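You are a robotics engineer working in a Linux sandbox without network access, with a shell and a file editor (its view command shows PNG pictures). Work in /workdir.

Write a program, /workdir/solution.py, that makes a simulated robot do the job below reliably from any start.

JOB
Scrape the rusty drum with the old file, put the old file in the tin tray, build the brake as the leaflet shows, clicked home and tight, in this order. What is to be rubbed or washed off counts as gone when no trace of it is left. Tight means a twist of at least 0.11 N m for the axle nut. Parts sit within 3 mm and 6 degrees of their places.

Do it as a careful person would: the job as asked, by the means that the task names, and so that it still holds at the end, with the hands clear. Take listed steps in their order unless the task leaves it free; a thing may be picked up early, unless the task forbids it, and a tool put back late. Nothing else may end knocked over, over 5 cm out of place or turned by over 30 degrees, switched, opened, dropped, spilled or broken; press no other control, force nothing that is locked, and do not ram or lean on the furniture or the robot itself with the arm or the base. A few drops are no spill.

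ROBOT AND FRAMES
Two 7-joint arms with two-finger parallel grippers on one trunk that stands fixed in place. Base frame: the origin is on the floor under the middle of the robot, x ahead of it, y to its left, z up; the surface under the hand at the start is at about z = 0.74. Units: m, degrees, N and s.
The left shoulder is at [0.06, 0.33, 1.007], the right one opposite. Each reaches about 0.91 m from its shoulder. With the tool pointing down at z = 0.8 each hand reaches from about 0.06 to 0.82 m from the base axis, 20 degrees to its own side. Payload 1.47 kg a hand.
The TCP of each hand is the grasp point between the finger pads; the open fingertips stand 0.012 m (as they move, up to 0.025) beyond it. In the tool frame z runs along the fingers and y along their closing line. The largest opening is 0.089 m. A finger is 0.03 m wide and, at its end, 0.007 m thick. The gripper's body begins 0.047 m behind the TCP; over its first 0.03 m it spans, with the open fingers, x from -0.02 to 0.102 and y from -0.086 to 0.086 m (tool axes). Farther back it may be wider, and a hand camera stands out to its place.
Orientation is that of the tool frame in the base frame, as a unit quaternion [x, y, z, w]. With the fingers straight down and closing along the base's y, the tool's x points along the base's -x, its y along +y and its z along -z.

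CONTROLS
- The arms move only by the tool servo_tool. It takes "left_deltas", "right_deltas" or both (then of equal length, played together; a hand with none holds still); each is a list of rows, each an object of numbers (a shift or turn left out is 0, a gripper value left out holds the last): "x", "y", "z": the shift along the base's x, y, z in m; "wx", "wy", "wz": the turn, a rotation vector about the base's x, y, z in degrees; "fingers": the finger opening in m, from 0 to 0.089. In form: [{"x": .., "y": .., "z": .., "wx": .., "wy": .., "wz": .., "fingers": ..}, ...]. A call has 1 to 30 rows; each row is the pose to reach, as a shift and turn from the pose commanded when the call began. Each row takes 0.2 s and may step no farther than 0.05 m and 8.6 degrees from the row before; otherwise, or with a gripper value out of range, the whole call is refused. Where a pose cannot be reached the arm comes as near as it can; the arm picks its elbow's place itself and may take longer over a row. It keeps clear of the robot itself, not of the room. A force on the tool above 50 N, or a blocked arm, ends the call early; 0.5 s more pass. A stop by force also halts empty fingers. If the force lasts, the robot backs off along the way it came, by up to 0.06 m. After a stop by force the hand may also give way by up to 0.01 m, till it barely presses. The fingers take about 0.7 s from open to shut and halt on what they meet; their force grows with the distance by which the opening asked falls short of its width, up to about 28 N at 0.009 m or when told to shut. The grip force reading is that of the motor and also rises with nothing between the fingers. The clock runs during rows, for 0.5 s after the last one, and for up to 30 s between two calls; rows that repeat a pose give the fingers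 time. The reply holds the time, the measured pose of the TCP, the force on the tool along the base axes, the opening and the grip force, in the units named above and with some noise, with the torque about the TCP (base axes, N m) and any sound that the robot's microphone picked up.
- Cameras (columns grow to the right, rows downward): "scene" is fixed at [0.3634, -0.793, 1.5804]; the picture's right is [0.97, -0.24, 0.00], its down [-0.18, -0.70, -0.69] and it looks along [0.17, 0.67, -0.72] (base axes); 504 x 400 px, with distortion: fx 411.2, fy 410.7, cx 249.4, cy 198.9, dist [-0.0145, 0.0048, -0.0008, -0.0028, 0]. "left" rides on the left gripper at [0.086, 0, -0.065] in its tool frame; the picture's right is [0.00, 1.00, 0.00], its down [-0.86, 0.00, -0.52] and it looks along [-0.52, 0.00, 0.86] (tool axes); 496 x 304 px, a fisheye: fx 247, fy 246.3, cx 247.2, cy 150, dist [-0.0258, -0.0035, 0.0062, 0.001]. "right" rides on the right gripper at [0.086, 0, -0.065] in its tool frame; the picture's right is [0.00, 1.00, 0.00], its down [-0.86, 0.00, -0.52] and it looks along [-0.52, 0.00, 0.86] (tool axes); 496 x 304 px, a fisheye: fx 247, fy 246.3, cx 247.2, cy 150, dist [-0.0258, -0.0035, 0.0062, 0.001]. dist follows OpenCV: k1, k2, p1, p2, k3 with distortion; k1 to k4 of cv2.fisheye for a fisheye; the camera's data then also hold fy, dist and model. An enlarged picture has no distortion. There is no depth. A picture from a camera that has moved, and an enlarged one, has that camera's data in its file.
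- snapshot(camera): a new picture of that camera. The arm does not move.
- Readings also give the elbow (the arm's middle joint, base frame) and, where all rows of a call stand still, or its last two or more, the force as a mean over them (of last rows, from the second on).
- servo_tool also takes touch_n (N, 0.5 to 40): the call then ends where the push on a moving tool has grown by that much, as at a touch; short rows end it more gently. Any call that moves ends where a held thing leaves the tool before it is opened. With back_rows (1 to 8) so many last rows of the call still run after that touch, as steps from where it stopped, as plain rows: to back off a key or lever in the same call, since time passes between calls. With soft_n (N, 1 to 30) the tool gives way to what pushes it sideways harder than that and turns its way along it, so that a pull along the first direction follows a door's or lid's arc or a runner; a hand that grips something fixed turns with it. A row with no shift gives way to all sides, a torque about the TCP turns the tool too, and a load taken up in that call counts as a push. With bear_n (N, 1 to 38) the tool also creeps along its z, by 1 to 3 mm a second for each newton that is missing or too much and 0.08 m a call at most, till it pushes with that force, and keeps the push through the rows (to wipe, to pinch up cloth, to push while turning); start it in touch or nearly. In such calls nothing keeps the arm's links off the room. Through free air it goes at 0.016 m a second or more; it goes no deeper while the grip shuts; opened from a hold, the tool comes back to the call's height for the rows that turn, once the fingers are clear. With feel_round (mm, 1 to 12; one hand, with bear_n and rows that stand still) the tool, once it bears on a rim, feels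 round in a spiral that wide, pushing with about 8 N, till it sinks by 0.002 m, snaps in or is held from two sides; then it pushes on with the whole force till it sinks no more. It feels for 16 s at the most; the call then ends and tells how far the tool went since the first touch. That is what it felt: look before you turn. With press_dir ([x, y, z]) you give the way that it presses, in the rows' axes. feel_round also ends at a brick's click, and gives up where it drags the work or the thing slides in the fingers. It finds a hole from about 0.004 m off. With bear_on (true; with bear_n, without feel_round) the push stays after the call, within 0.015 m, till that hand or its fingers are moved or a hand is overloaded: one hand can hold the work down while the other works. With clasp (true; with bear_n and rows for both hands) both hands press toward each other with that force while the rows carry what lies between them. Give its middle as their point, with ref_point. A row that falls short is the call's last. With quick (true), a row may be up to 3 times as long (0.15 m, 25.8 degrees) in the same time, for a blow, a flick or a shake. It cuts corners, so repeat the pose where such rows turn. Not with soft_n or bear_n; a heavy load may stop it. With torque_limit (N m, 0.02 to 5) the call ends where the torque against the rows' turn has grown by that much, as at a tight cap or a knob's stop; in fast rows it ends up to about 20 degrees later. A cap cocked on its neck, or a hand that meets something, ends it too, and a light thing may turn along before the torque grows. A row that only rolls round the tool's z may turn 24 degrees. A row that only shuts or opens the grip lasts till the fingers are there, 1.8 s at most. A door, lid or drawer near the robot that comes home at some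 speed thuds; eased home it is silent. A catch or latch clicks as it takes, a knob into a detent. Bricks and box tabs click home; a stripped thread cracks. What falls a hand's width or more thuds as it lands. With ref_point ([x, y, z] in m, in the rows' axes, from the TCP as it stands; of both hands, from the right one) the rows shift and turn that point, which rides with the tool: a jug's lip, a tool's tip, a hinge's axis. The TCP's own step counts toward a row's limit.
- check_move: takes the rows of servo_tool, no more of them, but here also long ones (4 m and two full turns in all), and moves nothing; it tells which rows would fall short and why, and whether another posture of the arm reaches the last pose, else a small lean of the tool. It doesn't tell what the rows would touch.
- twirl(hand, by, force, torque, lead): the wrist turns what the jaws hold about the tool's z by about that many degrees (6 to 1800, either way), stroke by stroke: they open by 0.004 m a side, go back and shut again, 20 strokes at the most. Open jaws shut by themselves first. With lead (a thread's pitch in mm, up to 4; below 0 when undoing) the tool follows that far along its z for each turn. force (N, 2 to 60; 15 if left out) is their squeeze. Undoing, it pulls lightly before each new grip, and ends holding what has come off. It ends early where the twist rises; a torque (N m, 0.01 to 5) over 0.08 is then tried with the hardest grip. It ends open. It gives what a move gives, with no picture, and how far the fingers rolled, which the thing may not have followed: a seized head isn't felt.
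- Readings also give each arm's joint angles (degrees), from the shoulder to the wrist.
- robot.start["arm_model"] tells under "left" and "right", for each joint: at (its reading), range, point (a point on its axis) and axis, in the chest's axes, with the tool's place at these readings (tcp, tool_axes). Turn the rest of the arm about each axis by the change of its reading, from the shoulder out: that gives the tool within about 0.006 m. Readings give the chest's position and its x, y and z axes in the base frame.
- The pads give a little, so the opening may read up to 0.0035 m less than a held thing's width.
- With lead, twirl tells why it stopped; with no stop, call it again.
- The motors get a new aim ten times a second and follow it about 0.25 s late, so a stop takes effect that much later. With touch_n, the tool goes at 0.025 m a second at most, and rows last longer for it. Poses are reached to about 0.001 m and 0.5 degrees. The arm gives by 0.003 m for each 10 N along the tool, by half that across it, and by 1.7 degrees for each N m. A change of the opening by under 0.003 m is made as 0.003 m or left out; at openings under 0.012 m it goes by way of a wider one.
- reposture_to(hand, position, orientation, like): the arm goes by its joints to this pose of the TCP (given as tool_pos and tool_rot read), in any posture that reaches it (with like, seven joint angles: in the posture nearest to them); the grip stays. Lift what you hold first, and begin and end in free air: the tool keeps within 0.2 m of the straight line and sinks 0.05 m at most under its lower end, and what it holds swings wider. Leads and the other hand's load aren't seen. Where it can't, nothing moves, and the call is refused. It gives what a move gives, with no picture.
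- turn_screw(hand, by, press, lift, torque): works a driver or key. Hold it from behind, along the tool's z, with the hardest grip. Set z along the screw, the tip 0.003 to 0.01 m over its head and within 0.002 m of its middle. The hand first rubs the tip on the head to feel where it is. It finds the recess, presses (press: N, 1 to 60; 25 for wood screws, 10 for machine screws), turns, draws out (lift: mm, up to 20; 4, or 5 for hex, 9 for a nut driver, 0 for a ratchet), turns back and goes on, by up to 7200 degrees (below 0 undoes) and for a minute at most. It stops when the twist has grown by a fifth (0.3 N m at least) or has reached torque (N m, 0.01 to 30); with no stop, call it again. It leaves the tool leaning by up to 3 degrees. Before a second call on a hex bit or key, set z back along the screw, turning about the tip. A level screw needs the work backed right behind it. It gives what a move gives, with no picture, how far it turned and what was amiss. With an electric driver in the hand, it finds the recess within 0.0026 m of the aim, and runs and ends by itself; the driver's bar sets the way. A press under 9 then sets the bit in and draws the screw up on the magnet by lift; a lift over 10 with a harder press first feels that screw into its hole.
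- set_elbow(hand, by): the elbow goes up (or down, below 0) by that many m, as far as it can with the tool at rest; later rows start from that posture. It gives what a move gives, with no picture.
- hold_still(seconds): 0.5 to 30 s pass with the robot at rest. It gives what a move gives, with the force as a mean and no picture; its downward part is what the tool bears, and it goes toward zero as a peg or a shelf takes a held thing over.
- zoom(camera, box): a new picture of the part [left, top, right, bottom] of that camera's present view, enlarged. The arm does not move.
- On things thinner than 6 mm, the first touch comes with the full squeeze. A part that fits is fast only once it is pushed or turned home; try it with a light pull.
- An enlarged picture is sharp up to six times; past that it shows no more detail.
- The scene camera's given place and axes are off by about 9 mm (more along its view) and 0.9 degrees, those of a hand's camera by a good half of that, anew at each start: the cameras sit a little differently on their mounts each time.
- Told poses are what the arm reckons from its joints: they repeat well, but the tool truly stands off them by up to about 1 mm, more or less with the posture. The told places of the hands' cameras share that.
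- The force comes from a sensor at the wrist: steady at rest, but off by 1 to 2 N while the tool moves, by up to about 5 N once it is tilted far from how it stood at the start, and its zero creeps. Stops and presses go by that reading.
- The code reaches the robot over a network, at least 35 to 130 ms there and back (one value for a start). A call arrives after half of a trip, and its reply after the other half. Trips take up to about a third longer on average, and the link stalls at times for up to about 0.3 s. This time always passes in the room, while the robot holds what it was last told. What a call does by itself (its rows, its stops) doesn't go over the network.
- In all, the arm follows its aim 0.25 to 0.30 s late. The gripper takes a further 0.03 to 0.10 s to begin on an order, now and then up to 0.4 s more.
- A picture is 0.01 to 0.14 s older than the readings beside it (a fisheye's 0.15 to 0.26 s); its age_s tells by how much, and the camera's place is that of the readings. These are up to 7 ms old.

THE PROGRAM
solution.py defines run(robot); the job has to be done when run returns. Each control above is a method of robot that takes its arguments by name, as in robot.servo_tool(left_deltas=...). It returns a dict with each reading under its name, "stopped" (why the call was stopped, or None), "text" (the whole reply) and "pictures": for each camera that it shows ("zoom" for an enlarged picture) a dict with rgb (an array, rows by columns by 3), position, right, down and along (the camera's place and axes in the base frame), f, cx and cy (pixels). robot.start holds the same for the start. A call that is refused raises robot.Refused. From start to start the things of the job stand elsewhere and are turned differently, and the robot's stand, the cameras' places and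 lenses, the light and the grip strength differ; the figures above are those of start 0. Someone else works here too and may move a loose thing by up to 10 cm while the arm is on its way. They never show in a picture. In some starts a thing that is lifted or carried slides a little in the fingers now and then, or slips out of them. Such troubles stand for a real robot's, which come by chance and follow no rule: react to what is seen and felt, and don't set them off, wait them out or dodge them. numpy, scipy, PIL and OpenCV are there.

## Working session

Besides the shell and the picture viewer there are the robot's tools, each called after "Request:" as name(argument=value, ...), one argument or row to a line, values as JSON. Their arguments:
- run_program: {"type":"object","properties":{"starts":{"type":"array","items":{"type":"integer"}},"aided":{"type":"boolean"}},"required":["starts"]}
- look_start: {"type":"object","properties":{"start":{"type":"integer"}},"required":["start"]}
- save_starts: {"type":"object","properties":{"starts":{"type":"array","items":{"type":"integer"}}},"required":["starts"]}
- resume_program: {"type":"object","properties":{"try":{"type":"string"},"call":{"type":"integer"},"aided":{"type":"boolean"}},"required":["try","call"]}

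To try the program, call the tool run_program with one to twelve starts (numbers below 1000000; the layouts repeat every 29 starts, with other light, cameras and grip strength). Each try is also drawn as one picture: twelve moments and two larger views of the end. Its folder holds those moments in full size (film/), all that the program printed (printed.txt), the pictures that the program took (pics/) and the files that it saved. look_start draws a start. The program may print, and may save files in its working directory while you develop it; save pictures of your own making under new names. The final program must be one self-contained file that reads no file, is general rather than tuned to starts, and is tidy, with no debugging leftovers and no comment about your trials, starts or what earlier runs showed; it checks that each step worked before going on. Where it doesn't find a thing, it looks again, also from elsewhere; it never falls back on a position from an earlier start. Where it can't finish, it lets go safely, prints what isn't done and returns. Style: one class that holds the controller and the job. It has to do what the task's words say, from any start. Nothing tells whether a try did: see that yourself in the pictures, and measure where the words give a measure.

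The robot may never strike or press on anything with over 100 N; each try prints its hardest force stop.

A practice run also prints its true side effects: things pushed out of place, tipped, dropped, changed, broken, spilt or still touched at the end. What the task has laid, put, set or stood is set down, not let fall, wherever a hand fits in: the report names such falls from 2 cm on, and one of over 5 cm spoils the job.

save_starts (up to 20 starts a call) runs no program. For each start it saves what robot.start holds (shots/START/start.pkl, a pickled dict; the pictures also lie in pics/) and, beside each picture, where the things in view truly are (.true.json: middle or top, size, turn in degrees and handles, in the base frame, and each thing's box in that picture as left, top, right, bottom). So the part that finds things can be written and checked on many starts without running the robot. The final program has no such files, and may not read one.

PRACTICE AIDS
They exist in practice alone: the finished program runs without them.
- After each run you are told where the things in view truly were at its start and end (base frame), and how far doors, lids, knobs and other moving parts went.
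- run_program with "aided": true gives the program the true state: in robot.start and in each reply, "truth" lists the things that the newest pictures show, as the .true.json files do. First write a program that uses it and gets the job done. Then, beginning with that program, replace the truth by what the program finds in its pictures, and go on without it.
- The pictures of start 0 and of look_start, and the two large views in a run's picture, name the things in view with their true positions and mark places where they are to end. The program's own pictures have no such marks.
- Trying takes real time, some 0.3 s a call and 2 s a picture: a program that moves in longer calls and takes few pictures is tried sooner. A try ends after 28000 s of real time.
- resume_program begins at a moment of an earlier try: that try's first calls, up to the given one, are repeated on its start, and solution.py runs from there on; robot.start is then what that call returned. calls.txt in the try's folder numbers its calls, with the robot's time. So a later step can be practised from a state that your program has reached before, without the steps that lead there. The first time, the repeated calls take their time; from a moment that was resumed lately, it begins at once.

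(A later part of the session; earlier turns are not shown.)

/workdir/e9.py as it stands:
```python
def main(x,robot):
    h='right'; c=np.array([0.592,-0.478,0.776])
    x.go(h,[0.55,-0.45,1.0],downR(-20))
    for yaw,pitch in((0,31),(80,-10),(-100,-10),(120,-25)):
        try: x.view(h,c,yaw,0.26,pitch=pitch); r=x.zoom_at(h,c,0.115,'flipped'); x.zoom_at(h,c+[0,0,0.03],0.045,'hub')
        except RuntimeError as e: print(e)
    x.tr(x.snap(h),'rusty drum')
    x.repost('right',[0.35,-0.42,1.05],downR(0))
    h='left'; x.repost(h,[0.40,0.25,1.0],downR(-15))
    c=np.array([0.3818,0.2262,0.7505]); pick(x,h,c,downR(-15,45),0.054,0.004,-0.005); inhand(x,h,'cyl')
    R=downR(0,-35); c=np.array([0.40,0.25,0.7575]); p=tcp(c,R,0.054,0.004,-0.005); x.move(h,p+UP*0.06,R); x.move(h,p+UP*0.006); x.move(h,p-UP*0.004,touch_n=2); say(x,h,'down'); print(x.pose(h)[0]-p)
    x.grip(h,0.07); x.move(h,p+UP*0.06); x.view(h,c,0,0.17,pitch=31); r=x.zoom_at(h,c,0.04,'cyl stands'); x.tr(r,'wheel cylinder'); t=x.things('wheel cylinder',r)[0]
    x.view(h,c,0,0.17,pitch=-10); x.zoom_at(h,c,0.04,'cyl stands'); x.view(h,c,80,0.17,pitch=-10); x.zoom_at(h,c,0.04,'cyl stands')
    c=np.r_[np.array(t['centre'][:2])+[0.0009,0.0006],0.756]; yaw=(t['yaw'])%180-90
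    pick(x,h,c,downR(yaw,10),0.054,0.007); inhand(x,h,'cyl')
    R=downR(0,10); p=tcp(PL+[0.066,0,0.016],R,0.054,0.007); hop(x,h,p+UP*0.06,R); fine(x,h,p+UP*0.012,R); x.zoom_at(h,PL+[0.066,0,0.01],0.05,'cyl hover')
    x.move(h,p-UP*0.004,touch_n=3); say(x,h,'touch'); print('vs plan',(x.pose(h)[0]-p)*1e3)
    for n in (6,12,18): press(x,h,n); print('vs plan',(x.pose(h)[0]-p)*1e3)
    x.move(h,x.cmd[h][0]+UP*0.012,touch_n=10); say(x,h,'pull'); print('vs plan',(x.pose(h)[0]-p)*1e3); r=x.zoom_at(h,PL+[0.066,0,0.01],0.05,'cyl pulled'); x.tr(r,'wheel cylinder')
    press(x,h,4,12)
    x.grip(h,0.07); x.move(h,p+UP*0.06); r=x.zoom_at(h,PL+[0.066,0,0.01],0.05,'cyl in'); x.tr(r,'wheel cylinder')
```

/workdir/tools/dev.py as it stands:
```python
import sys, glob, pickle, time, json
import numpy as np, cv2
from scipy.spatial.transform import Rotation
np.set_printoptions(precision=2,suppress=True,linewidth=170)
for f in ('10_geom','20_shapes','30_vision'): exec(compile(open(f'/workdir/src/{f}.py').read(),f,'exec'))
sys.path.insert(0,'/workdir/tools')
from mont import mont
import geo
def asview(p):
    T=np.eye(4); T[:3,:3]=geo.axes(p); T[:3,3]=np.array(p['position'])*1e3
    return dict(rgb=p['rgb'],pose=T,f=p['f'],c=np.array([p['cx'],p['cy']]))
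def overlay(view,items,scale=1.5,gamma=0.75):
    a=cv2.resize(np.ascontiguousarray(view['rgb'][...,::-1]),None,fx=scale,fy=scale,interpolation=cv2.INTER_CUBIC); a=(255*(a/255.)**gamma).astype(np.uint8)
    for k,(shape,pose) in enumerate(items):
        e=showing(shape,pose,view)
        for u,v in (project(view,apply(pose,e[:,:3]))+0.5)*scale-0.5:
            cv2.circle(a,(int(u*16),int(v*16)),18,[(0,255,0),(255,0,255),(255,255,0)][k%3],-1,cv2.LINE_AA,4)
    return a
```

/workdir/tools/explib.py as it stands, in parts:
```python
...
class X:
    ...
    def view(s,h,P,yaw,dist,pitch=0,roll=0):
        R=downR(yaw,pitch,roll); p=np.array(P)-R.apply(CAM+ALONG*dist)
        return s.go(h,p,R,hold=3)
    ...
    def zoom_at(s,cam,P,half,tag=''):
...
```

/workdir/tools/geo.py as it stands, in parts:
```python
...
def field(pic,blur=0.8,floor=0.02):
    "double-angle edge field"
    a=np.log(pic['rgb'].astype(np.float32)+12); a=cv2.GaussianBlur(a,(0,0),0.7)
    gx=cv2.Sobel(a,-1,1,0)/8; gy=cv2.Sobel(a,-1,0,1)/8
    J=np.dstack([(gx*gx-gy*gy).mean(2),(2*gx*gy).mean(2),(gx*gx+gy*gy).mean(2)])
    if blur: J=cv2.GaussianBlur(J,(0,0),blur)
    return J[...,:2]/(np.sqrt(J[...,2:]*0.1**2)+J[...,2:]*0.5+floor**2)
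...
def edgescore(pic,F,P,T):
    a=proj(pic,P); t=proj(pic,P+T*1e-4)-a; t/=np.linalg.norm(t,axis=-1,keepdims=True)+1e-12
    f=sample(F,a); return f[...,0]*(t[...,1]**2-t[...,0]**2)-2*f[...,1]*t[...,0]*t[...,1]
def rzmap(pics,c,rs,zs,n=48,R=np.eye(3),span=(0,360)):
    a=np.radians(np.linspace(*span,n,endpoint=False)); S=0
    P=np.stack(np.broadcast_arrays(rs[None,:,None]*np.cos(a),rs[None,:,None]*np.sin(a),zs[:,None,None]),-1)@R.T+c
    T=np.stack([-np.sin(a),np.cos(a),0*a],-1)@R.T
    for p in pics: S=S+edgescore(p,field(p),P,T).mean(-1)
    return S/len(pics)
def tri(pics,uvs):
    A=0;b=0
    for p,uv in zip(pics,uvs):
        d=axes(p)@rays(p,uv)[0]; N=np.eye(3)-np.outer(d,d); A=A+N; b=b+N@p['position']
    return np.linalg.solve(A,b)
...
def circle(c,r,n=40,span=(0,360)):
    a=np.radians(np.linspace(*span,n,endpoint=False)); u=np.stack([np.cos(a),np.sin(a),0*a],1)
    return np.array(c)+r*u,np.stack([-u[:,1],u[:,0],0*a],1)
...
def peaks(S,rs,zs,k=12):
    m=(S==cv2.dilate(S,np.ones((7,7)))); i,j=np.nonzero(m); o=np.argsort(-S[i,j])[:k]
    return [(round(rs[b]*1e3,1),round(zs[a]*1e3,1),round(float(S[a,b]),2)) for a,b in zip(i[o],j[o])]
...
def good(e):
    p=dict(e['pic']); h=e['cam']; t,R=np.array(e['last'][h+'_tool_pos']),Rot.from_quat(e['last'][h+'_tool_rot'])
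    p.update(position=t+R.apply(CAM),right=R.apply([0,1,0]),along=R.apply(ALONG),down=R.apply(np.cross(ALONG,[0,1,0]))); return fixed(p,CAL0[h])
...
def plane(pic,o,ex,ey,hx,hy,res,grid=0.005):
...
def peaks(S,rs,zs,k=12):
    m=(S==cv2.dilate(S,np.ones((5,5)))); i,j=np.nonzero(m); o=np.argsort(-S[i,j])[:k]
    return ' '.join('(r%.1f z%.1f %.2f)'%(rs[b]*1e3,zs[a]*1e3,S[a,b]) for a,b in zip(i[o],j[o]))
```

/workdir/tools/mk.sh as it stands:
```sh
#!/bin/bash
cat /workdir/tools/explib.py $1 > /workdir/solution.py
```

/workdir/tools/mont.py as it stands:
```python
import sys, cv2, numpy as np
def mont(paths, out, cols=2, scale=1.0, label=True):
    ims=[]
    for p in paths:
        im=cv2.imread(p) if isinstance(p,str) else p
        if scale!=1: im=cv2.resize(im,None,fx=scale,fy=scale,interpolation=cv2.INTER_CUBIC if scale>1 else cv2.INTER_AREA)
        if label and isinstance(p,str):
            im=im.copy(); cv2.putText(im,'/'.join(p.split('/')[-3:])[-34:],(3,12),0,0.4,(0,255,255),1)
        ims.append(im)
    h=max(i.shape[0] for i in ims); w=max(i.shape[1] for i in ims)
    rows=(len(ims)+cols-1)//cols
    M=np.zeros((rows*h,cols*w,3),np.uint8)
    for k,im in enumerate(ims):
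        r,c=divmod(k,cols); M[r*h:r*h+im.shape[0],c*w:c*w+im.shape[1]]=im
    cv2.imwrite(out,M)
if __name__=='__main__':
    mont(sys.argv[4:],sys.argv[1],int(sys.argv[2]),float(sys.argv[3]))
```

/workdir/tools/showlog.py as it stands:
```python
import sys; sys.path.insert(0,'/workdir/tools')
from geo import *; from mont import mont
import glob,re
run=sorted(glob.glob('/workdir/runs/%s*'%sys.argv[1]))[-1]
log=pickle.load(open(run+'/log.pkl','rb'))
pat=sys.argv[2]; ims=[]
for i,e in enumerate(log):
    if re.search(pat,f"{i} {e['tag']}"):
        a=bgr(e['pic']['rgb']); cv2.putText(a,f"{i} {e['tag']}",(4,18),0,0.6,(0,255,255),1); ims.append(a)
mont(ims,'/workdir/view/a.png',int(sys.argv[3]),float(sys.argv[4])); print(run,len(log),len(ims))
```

Request:
resume_program(
  try="018_start0",
  call=66,
  aided=true,
)

```text
start 0: the program ran to its end; ended at 109 s after 4 calls; force stops 0; side effects: none; picture: runs/019_start0/film.png
truly, at the start (base frame, m): old file middle [0.381, 0.027, 0.752], turned 93.0 degrees; rusty drum middle [0.646, -0.298, 0.776], turned -160.0 degrees; tray top [0.452, -0.317, 0.744], turned -91.0 degrees; new brake shoe middle [0.519, 0.121, 0.755], turned 91.0 degrees; hold-down spring middle [0.382, 0.384, 0.747], turned 152.0 degrees; wheel bearing middle [0.719, 0.141, 0.746], turned -75.0 degrees; new brake shoe middle [0.864, 0.411, 0.755], turned -9.0 degrees; wheel bearing middle [0.748, 0.273, 0.758], turned 2.0 degrees; bearing spacer middle [0.554, 0.305, 0.772], turned 59.0 degrees; wheel cylinder middle [0.383, 0.226, 0.751], turned -105.0 degrees; return spring middle [0.625, 0.371, 0.757], turned 177.0 degrees; spring retainer middle [0.818, 0.184, 0.744], turned 71.0 degrees; return spring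 middle [0.607, 0.473, 0.751], turned 124.0 degrees; axle nut middle [0.701, 0.071, 0.746], turned 26.0 degrees; grease cap middle [0.541, 0.197, 0.764], turned 92.0 degrees; tin tray middle [0.452, -0.317, 0.75], turned -91.0 degrees
truly, at the end (base frame, m): 
Traceback (most recent call last):
  File "solution.py", line 137, in run
    try: main(x,robot)
         ~~~~^^^^^^^^^
  File "solution.py", line 167, in main
    x.view(h,c,yaw,0.24,pitch=pitch); r=x.zoom_at(h,c,0.115,'flipped'); x.zoom_at(h,c+[0,0,0.03],0.045,'hub')
    ~~~~~~^^^^^^^^^^^^^^^^^^^^^^^^^^
  File "solution.py", line 85, in view
    return s.go(h,p,R,hold=3)
           ~~~~^^^^^^^^^^^^^^
  File "solution.py", line 43, in go
    raise RuntimeError('UNREACH %s %s'%(p,e))
RuntimeError: UNREACH [ 0.4738 -0.435   0.8489] 0.04336519619179548
```

```bash
cd /workdir; cut -c1-330 runs/019_start0/printed.txt; python3 tools/showlog.py 019 . 6 0.6
```

```text
Traceback (most recent call last):
  File "solution.py", line 137, in run
    try: main(x,robot)
         ~~~~^^^^^^^^^
  File "solution.py", line 167, in main
    x.view(h,c,yaw,0.24,pitch=pitch); r=x.zoom_at(h,c,0.115,'flipped'); x.zoom_at(h,c+[0,0,0.03],0.045,'hub')
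    ~~~~~~^^^^^^^^^^^^^^^^^^^^^^^^^^
  File "solution.py", line 85, in view
    return s.go(h,p,R,hold=3)
           ~~~~^^^^^^^^^^^^^^
  File "solution.py", line 43, in go
    raise RuntimeError('UNREACH %s %s'%(p,e))
RuntimeError: UNREACH [ 0.4738 -0.435   0.8489] 0.04336519619179548
/workdir/runs/019_start0 2 2
```

```bash
cd /workdir; sed -i 's/((0,31),(-20,75),(80,0),(-100,0),(20,70))/((0,31),(80,-10),(-100,-10),(120,-25))/' e9.py; python3 - <<'EOF'
import re
s=open('/workdir/e9.py').read()
s=s.replace("""        x.view(h,c,yaw,0.24,pitch=pitch); r=x.zoom_at(h,c,0.115,'flipped'); x.zoom_at(h,c+[0,0,0.03],0.045,'hub')
""","""        try: x.view(h,c,yaw,0.26,pitch=pitch); r=x.zoom_at(h,c,0.115,'flipped'); x.zoom_at(h,c+[0,0,0.03],0.045,'hub')
        except RuntimeError as e: print(e)
""")
open('/workdir/e9.py','w').write(s)
EOF
tools/mk.sh e9.py
```

```text
(no output)
```

Request:
resume_program(
  try="018_start0",
  call=66,
  aided=true,
)

```text
start 0: the program ran to its end; ended at 135 s after 18 calls; force stops 0; side effects: none; picture: runs/020_start0/film.png
truly, at the start (base frame, m): old file middle [0.381, 0.027, 0.752], turned 93.0 degrees; rusty drum middle [0.646, -0.298, 0.776], turned -160.0 degrees; tray top [0.452, -0.317, 0.744], turned -91.0 degrees; new brake shoe middle [0.519, 0.121, 0.755], turned 91.0 degrees; hold-down spring middle [0.382, 0.384, 0.747], turned 152.0 degrees; wheel bearing middle [0.719, 0.141, 0.746], turned -75.0 degrees; new brake shoe middle [0.864, 0.411, 0.755], turned -9.0 degrees; wheel bearing middle [0.748, 0.273, 0.758], turned 2.0 degrees; bearing spacer middle [0.554, 0.305, 0.772], turned 59.0 degrees; wheel cylinder middle [0.383, 0.226, 0.751], turned -105.0 degrees; return spring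 middle [0.625, 0.371, 0.757], turned 177.0 degrees; spring retainer middle [0.818, 0.184, 0.744], turned 71.0 degrees; return spring middle [0.607, 0.473, 0.751], turned 124.0 degrees; axle nut middle [0.701, 0.071, 0.746], turned 26.0 degrees; grease cap middle [0.541, 0.197, 0.764], turned 92.0 degrees; tin tray middle [0.452, -0.317, 0.75], turned -91.0 degrees
truly, at the end (base frame, m): 
repost t 130.8 right pos [ 0.3501 -0.4203  1.0503] err mm [ 0.1 -0.3  0.3] deg [ 0.  -0.  -0.2] F [0.6, -0.1, 0.1] T [0.01, 0.07, 0.0] w 0.0888 0.0 q [-17.5, -34.5, 0.2, 134.1, 0.1, 80.4, -17.2] {}
repost t 133.8 left pos [0.3994 0.2501 1.0003] err mm [-0.6  0.1  0.3] deg [-0.1 -0.1 -0.1] F [0.1, 0.0, 0.1] T [0.0, 0.0, 0.01] w 0.0259 0.1 q [12.8, -24.9, 0.4, 135.5, 0.3, 69.3, -2.0] {}
Traceback (most recent call last):
  File "solution.py", line 137, in run
    try: main(x,robot)
         ~~~~^^^^^^^^^
  File "solution.py", line 172, in main
    c=np.array([0.3818,0.2262,0.7505]); pick(x,h,c,downR(-15,45),0.054,0.004,-0.005); inhand(x,h,'cyl')
                                        ~~~~^^^^^^^^^^^^^^^^^^^^^^^^^^^^^^^^^^^^^^^^
  File "solution.py", line 158, in pick
    p=tcp(point,R,w,d,xo); hop(x,h,p+UP*0.05,R,f=min(0.089,w+gap)); fine(x,h,p+UP*0.012,R,1); x.move(h,p,R,touch_n=3); fine(x,h,p,R,1); x.grip(h,0); say(x,h,tag); x.move(h,p+UP*0.05); return p
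                           ~~~^^^^^^^^^^^^^^^^^^^^^^^^^^^^^^^^^^^^
  File "solution.py", line 152, in hop
    x.move(h,inn(x.cmd[h][0])); x.go(h,inn(np.array(p)),R,f=f,hold=0); x.move(h,p,R)
                                ~~~~^^^^^^^^^^^^^^^^^^^^^^^^^^^^^^^^^
  File "solution.py", line 43, in go
    raise RuntimeError('UNREACH %s %s'%(p,e))
RuntimeError: UNREACH [0.373  0.2286 0.97  ] 0.04266850535651862
```

```bash
cd /workdir; python3 tools/showlog.py 020 . 6 0.6
```

```text
/workdir/runs/020_start0 9 9
```

```bash
cd /workdir
python3 - <<'EOF'
exec(open('/workdir/tools/dev.py').read())
log=pickle.load(open('/workdir/runs/020_start0/log.pkl','rb'))
for i,e in enumerate(log): print(i,e['tag'],e['cam'],[ (t['name'],t['centre'],t['yaw'],t['tilt']) for t in e['reply'].get('truth',[]) if 'drum' in t['name']])
log=pickle.load(open('/workdir/runs/007_start0/log.pkl','rb'))
print([(i,e['tag'],e['cam']) for i,e in enumerate(log[:48])])
EOF
cat e1.py | head -30; cat m2.py | head -60
```

```text
0 flipped right []
1 hub right []
2 flipped right []
3 hub right []
4 flipped right []
5 hub right []
6 flipped right []
7 hub right []
8  right []
[(0, 'cal', 'left'), (1, 'cal', 'left'), (2, 'cal', 'left'), (3, 'cal', 'left'), (4, 'cal', 'left'), (5, 'cal', 'left'), (6, 'cal', 'left'), (7, 'cal', 'left'), (8, 'cal', 'left'), (9, 'cal', 'left'), (10, 'cal', 'left'), (11, 'cal', 'left'), (12, 'cal', 'left'), (13, 'cal', 'left'), (14, 'cal', 'left'), (15, 'cal', 'left'), (16, 'cal', 'left'), (17, 'cal', 'left'), (18, 'cal', 'left'), (19, 'cal', 'left'), (20, 'cal', 'left'), (21, 'cal', 'left'), (22, 'cal', 'left'), (23, 'cal', 'left'), (24, 'cal', 'right'), (25, 'cal', 'right'), (26, 'cal', 'right'), (27, 'cal', 'right'), (28, 'cal', 'right'), (29, 'cal', 'right'), (30, 'cal', 'right'),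 (31, 'cal', 'right'), (32, 'cal', 'right'), (33, 'cal', 'right'), (34, 'cal', 'right'), (35, 'cal', 'right'), (36, 'cal', 'right'), (37, 'cal', 'right'), (38, 'cal', 'right'), (39, 'cal', 'right'), (40, 'cal', 'right'), (41, 'cal', 'right'), (42, 'cal', 'right'), (43, 'cal', 'right'), (44, 'cal', 'right'), (45, 'cal', 'right'), (46, 'cal', 'right'), (47, 'cal', 'right')]
def run(robot):
    x=X(robot)
    x.repost('right',[0.35,-0.40,1.05],downR(90))
    x.repost('left',[0.35,0.35,1.05],downR(-90))
    T=np.array([0.614,-0.061,0.82])
    for h,az in(('left',-35),('right',26)):
        A=Rot.from_euler('z',az,degrees=True)
        for lean,side,tw,d,off in [(35,0,-120,.28,0),(35,0,-60,.22,1),(35,0,0,.30,0),(35,0,60,.22,-1),(35,0,120,.28,0),(15,25,120,.24,0),(15,25,0,.24,0),(15,-25,0,.24,0),(15,-25,-120,.24,0),(10,0,-90,.22,1),(10,0,0,.22,0),(10,0,90,.22,-1),(10,0,160,.22,0)]:
            R=A*Rot.from_euler('x',side,degrees=True)*Rot.from_euler('y',-lean,degrees=True)*downR(tw)
            p=T-R.apply(CAM+ALONG*d+[0,0.04*off,0])
            if x.go(h,p,R,hold=3) is None: continue
            r=x.zoom_at(h,T,0.11,'cal'); x.zoom_at(h,T+[0,0,0.03],0.05,'cal2')
            x.show(h); r=robot.hold_still(seconds=0.5); print('   ',r[h+'_tool_pos'],r[h+'_tool_rot'],x.last[h+'_tool_rot'])
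        x.go(h,[0.35,0.40 if h=='left' else -0.4,1.05],downR(0)); x.show(h,'before')
        x.last=robot.set_elbow(hand=h,by=0.3); x.show(h,'elbow'); print(x.last['text'][-300:])
    x.save()
import sys; sys.path.insert(0,'/workdir/tools')
from geo import *; from mont import mont
log=pickle.load(open('runs/009_start0/log.pkl','rb'))
CAM=np.array([0.0862,0,-0.0651]); ALONG=np.array([-0.5171,0,0.856]); ALONG/=np.linalg.norm(ALONG)
def via(e,src):
    p=dict(e['pic']); h=e['cam']
    if src=='cam': return p
    t,q=e['cmd'][h] if src=='cmd' else (np.array(e['last'][h+'_tool_pos']),e['last'][h+'_tool_rot'])
    R=Rot.from_quat(q); p.update(position=t+R.apply(CAM),right=R.apply([0,1,0]),along=R.apply(ALONG),down=R.apply(np.cross(ALONG,[0,1,0]))); return p
names='rin zrim rout rcol zcol rsp zsh rtop ztop pin anx any rpin ranc'.split()
g0=np.array([99,7.5,101.5,16,12.8,8.5,77,5,94.8,69,-54.5,40,2,3])*1e-3
def model(g,eye):
    rin,zrim,rout,rcol,zcol,rsp,zsh,rtop,ztop,pin,anx,any_,rpin,ranc=g
    L=[circle([0,0,zrim],rin,60),circle([0,0,zrim],rout,60),circle([0,0,zcol],rcol,30),circle([0,0,ztop],rtop,20),sil([0,0,.02],[0,0,.07],rsp,eye)]
    for s in(1,-1): L+=[sil([0,s*pin,.003],[0,s*pin,.03],rpin,eye),sil([anx,s*any_,.003],[anx,s*any_,.02],ranc,eye)]
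    return cat(L)
res={}
for h,d in(('left',np.r_[0.3e-3,-2.7e-3,-3.5e-3,np.radians([-0.7,-0.22,0.5])]),('right',np.r_[0.85e-3,4.2e-3,0.7e-3,np.radians([-0.22,0.42,-0.38])])):
  for src in('cam','tool','cmd'):
    E=[e for e in log if e['cam']==h]; pics=[via(e,src) for e in E]
    def fn(x,i):
        p=fixed(pics[i],x[:6]); R=Rot.from_rotvec(x[9:12]).as_matrix(); P,T=model(x[12:],R.T@(p['position']-x[6:9]))
        return p,P@R.T+x[6:9],T@R.T,1
    x=np.r_[d,0.614,-0.061,0.80,0,0,0,g0]
    pr=np.r_[[.004]*3,[.01]*3,[.01]*3,.02,.02,.05,[.002]*len(g0)]; pr[13]=1e-6
    x=fit(fn,x,pics,(8,5,4,3,2,2,1.5),prior=pr,verbose=True)
    print(h,src,'mm',x[:3]*1e3,'deg',np.degrees(x[3:6]),'pos',x[6:9],np.degrees(x[9:12])); print('   ',dict(zip(names,np.round(x[12:]*1e3,2).tolist())))
    res[h,src]=x
    if src=='cam' and h=='left': mont([draw(fn(x,i)[0],fn(x,i)[1]) for i in(2,3,8,9)],'view/a.png',2,0.8)
pickle.dump(res,open('cal0.pkl','wb'))
```

View /workdir/view/a.png

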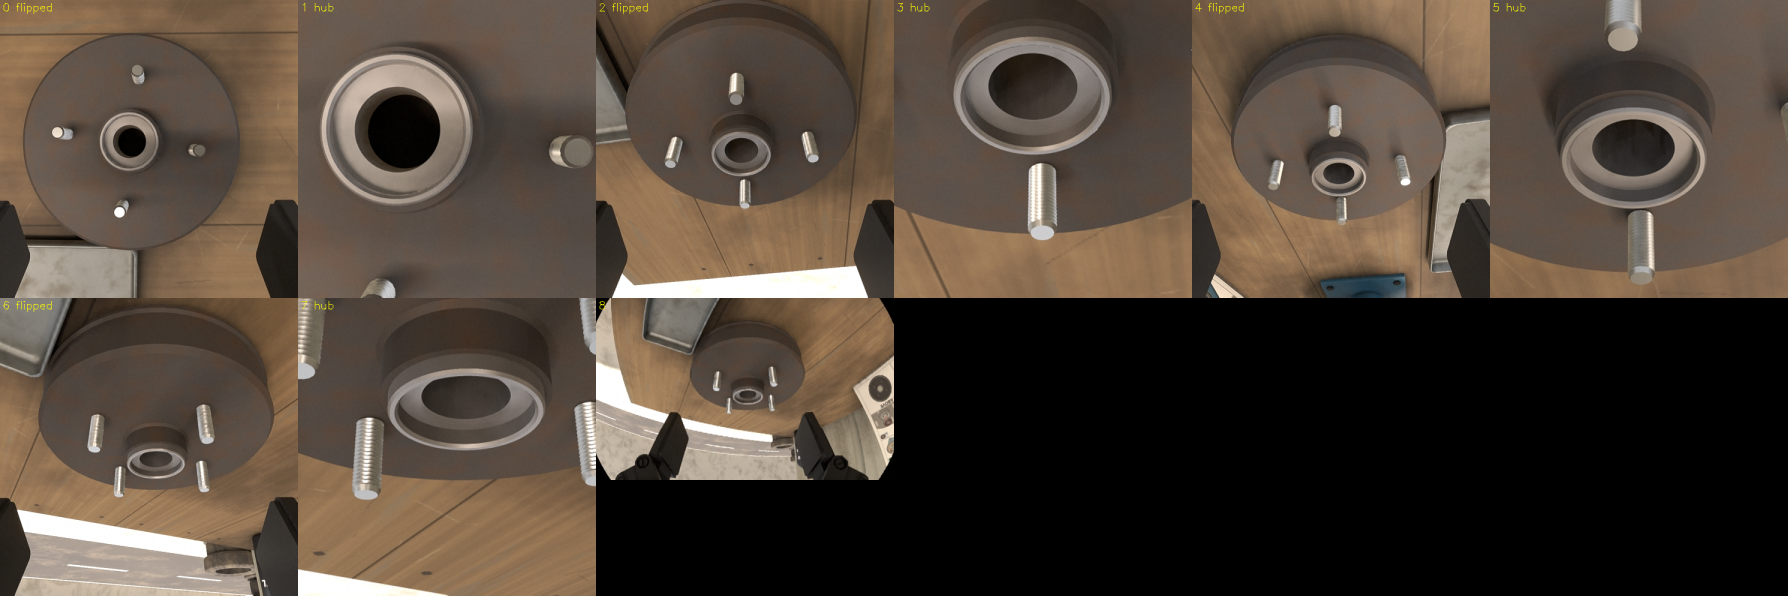

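```bash
cd /workdir; cat > m12.py <<'EOF'
import sys; sys.path.insert(0,'tools')
from geo import *; from mont import mont
log=pickle.load(open('runs/020_start0/log.pkl','rb'))
print([list(e['reply'].keys()) for e in log[-2:]], [t['name'] for t in log[-1]['reply'].get('truth',[])])
big=[good(log[i]) for i in (0,2,4,6)]; hub=[good(log[i]) for i in (1,3,5,7)]
c=tri(hub,[(160,217),(231,163),(237,262),(282,185)]); print(c)
best=None
F=[field(p) for p in hub]
g=np.linspace(-0.004,0.004,17); D=np.stack(np.meshgrid(g,g,g),-1).reshape(-1,1,3)
for r in (0.0225,0.023,0.0235,0.024):
    P,T=circle([0,0,0],r,30); S=sum(edgescore(p,f,P+c+D,T).mean(-1) for p,f in zip(hub,F)); print(r,S.max(),c+D[S.argmax(),0])
    if best is None or S.max()>best[0]: best=(S.max(),c+D[S.argmax(),0])
c=best[1].copy(); c[2]=0.7395
rs=np.arange(0.008,0.032,0.0001); zs=np.arange(0.04,0.078,0.0001); S=rzmap(hub,c,rs,zs); print(peaks(S,rs,zs,14))
a=cv2.resize(np.clip(S[::-1]*255/S.max(),0,255).astype(np.uint8),None,fx=2,fy=2)
rs=np.arange(0.085,0.102,0.0002); zs=np.arange(-0.003,0.055,0.0002); S=rzmap(big,c,rs,zs,n=120); print(peaks(S,rs,zs,10))
b=cv2.resize(np.clip(S[::-1]*255/S.max(),0,255).astype(np.uint8),None,fx=2.6,fy=2.6)
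ims=[cv2.cvtColor(i,cv2.COLOR_GRAY2BGR) for i in (a,b)]
ims.append(plane(big[0],c+[0,0,0.073],[0,-1,0],[1,0,0],0.075,0.075,0.0002,0.005))
mont(ims,'view/a.png',3,1)
EOF
python3 m12.py
```

```text
[['stopped', 'text', '5.22 times; it has an f, cx and cy of its own', 'truth'], ['stopped', 'text', 'taken', 'truth']] []
[ 0.5938 -0.4647  0.8047]
0.0225 2.4402131547774357 [ 0.5938 -0.4647  0.8067]
0.023 2.6492981544172207 [ 0.5938 -0.4652  0.8062]
0.0235 2.892262035899533 [ 0.5938 -0.4647  0.8057]
0.024 2.0249367946402526 [ 0.5943 -0.4647  0.8057]
(r13.4 z60.9 1.08) (r23.5 z66.2 0.72) (r22.8 z67.1 0.71) (r21.5 z65.0 0.55) (r21.5 z68.0 0.53) (r21.3 z67.2 0.53) (r20.3 z66.2 0.52) (r23.8 z61.9 0.42) (r23.1 z63.4 0.40) (r20.1 z61.3 0.36) (r13.7 z55.2 0.36) (r24.0 z58.6 0.33) (r23.9 z58.1 0.33) (r25.9 z61.1 0.31)
(r95.2 z41.6 0.48) (r91.8 z45.0 0.41) (r101.4 z25.6 0.21) (r101.8 z21.6 0.20) (r100.0 z28.6 0.20) (r98.0 z9.0 0.12) (r101.8 z36.6 0.12) (r95.4 z10.0 0.11) (r101.2 z34.0 0.10) (r93.0 z-0.6 0.10)
```

View /workdir/view/a.png

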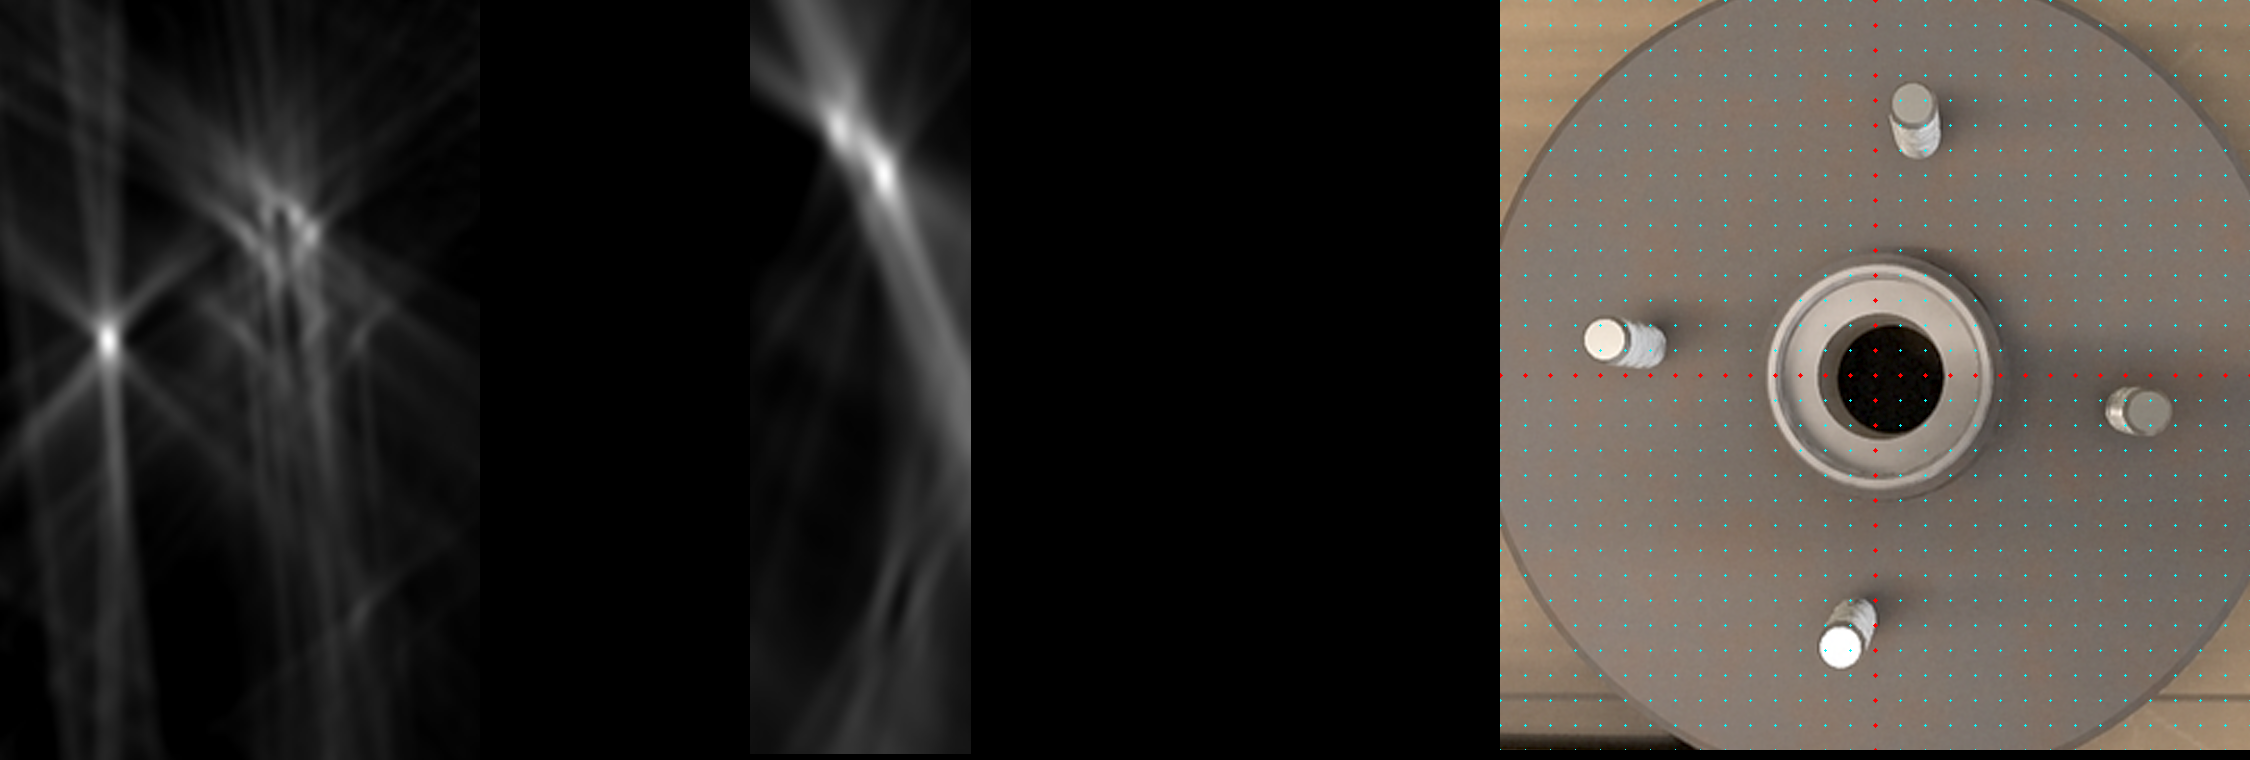

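```bash
cd /workdir
python3 - <<'EOF'
exec(open('/workdir/tools/dev.py').read())
for s in (0,1,2,3,7,12,19):
    st=pickle.load(open(f'/workdir/shots/{s}/start.pkl','rb'))
    for h in ('left','right'):
        T=np.eye(4); T[:3,:3]=Rotation.from_quat(st[h+'_tool_rot']).as_matrix(); T[:3,3]=np.array(st[h+'_tool_pos'])*1e3
        p=st['pictures'][h]; M=inv(T)@asview(p)['pose']; print(s,h,T[:3,3].round(),M[:3,3].round(1),M[:3,2].round(4),p['f'],p['fy'],p['cx'],p['cy'],p['rgb'].shape[:2],st['chest position'])
print({k:v for k,v in p.items() if k!='rgb'})
EOF
python3 - <<'EOF'
import sys; sys.path.insert(0,'/workdir/tools')
from geo import *; from mont import mont
log=pickle.load(open('/workdir/runs/009_start0/log.pkl','rb')); L7=pickle.load(open('/workdir/runs/007_start0/log.pkl','rb'))
PL=np.array([0.614,-0.0608,0.7993])
a=[plane(good(log[i]),PL+[0.066,0,0.004],[0,-1,0],[1,0,0],0.025,0.025,0.0001,0.005) for i in (4,20)]
for i in (48,50): a.append(plane(good(L7[i]),PL*[1,1,0]+[0,0,0.752],[0,-1,0],[1,0,0],0.125,0.125,0.0005,0.01))
mont(a,'/workdir/view/a.png',4,0.9)
EOF
```

```text
0 left [ 417.  202. 1126.] [ 86.   -0.5 -65.1] [-0.5184 -0.0006  0.8552] 247.0 246.3 247.2 150.0 (304, 496) [-0.0003, 0.0002, 1.0069]
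0 right [ 361. -151. 1145.] [ 85.7   1.3 -65.5] [-0.5184 -0.0003  0.8551] 247.0 246.3 247.2 150.0 (304, 496) [-0.0003, 0.0002, 1.0069]
1 left [ 358.  158. 1168.] [ 86.5   0.3 -65.2] [-0.5167 -0.0011  0.8562] 247.0 246.3 247.2 150.0 (304, 496) [0.0001, -0.0, 1.007]
1 right [ 372. -124. 1178.] [ 87.2  -0.8 -64.5] [-0.5167  0.0008  0.8562] 247.0 246.3 247.2 150.0 (304, 496) [0.0001, -0.0, 1.007]
2 left [ 318.   35. 1171.] [ 86.1  -0.5 -65.2] [-0.5153  0.0023  0.857 ] 247.0 246.3 247.2 150.0 (304, 496) [0.0002, 0.0, 1.007]
2 right [ 339. -194. 1172.] [ 85.6   0.3 -65.3] [-0.5151  0.0022  0.8571] 247.0 246.3 247.2 150.0 (304, 496) [0.0002, 0.0, 1.007]
3 left [ 378.  105. 1139.] [ 85.7  -0.2 -65.2] [-0.5171  0.0008  0.8559] 247.0 246.3 247.2 150.0 (304, 496) [0.0, 0.0001, 1.0071]
3 right [ 352. -171. 1148.] [ 86.3   0.8 -65.2] [-0.5183  0.001   0.8552] 247.0 246.3 247.2 150.0 (304, 496) [0.0, 0.0001, 1.0071]
7 left [ 360.  152. 1193.] [ 85.9  -0.5 -65.3] [-0.5178  0.0008  0.8556] 247.0 246.3 247.2 150.0 (304, 496) [-0.0001, -0.0001, 1.0071]
7 right [ 372. -121. 1140.] [ 85.8   0.8 -65.4] [-0.5175  0.0001  0.8558] 247.0 246.3 247.2 150.0 (304, 496) [-0.0001, -0.0001, 1.0071]
12 left [ 467.  277. 1104.] [ 86.6  -0.5 -64.7] [-0.517   0.0009  0.856 ] 247.0 246.3 247.2 150.0 (304, 496) [-0.0001, 0.0, 1.0069]
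12 right [ 380.  -93. 1165.] [ 85.1  -0.5 -64.1] [-0.5175 -0.0006  0.8557] 247.0 246.3 247.2 150.0 (304, 496) [-0.0001, 0.0, 1.0069]
19 left [ 389.   44. 1083.] [ 86.1  -0.7 -65.3] [-0.5169  0.0002  0.856 ] 247.0 246.3 247.2 150.0 (304, 496) [-0.0, 0.0001, 1.0069]
19 right [ 367. -283. 1142.] [ 85.6   0.8 -65.1] [-0.5166 -0.0006  0.8563] 247.0 246.3 247.2 150.0 (304, 496) [-0.0, 0.0001, 1.0069]
{'position': array([ 0.2813, -0.2818,  1.2072]), 'right': array([0.0021, 1.    , 0.0014]), 'down': array([ 0.8562, -0.0026,  0.5166]), 'along': array([ 0.5166,  0.0001, -0.8563]), 'f': 247.0, 'cx': 247.2, 'cy': 150.0, 'fy': 246.3, 'dist': array([-0.0258, -0.0035,  0.0062,  0.001 ]), 'model': 'fisheye', 'age_s': 0.219}
```

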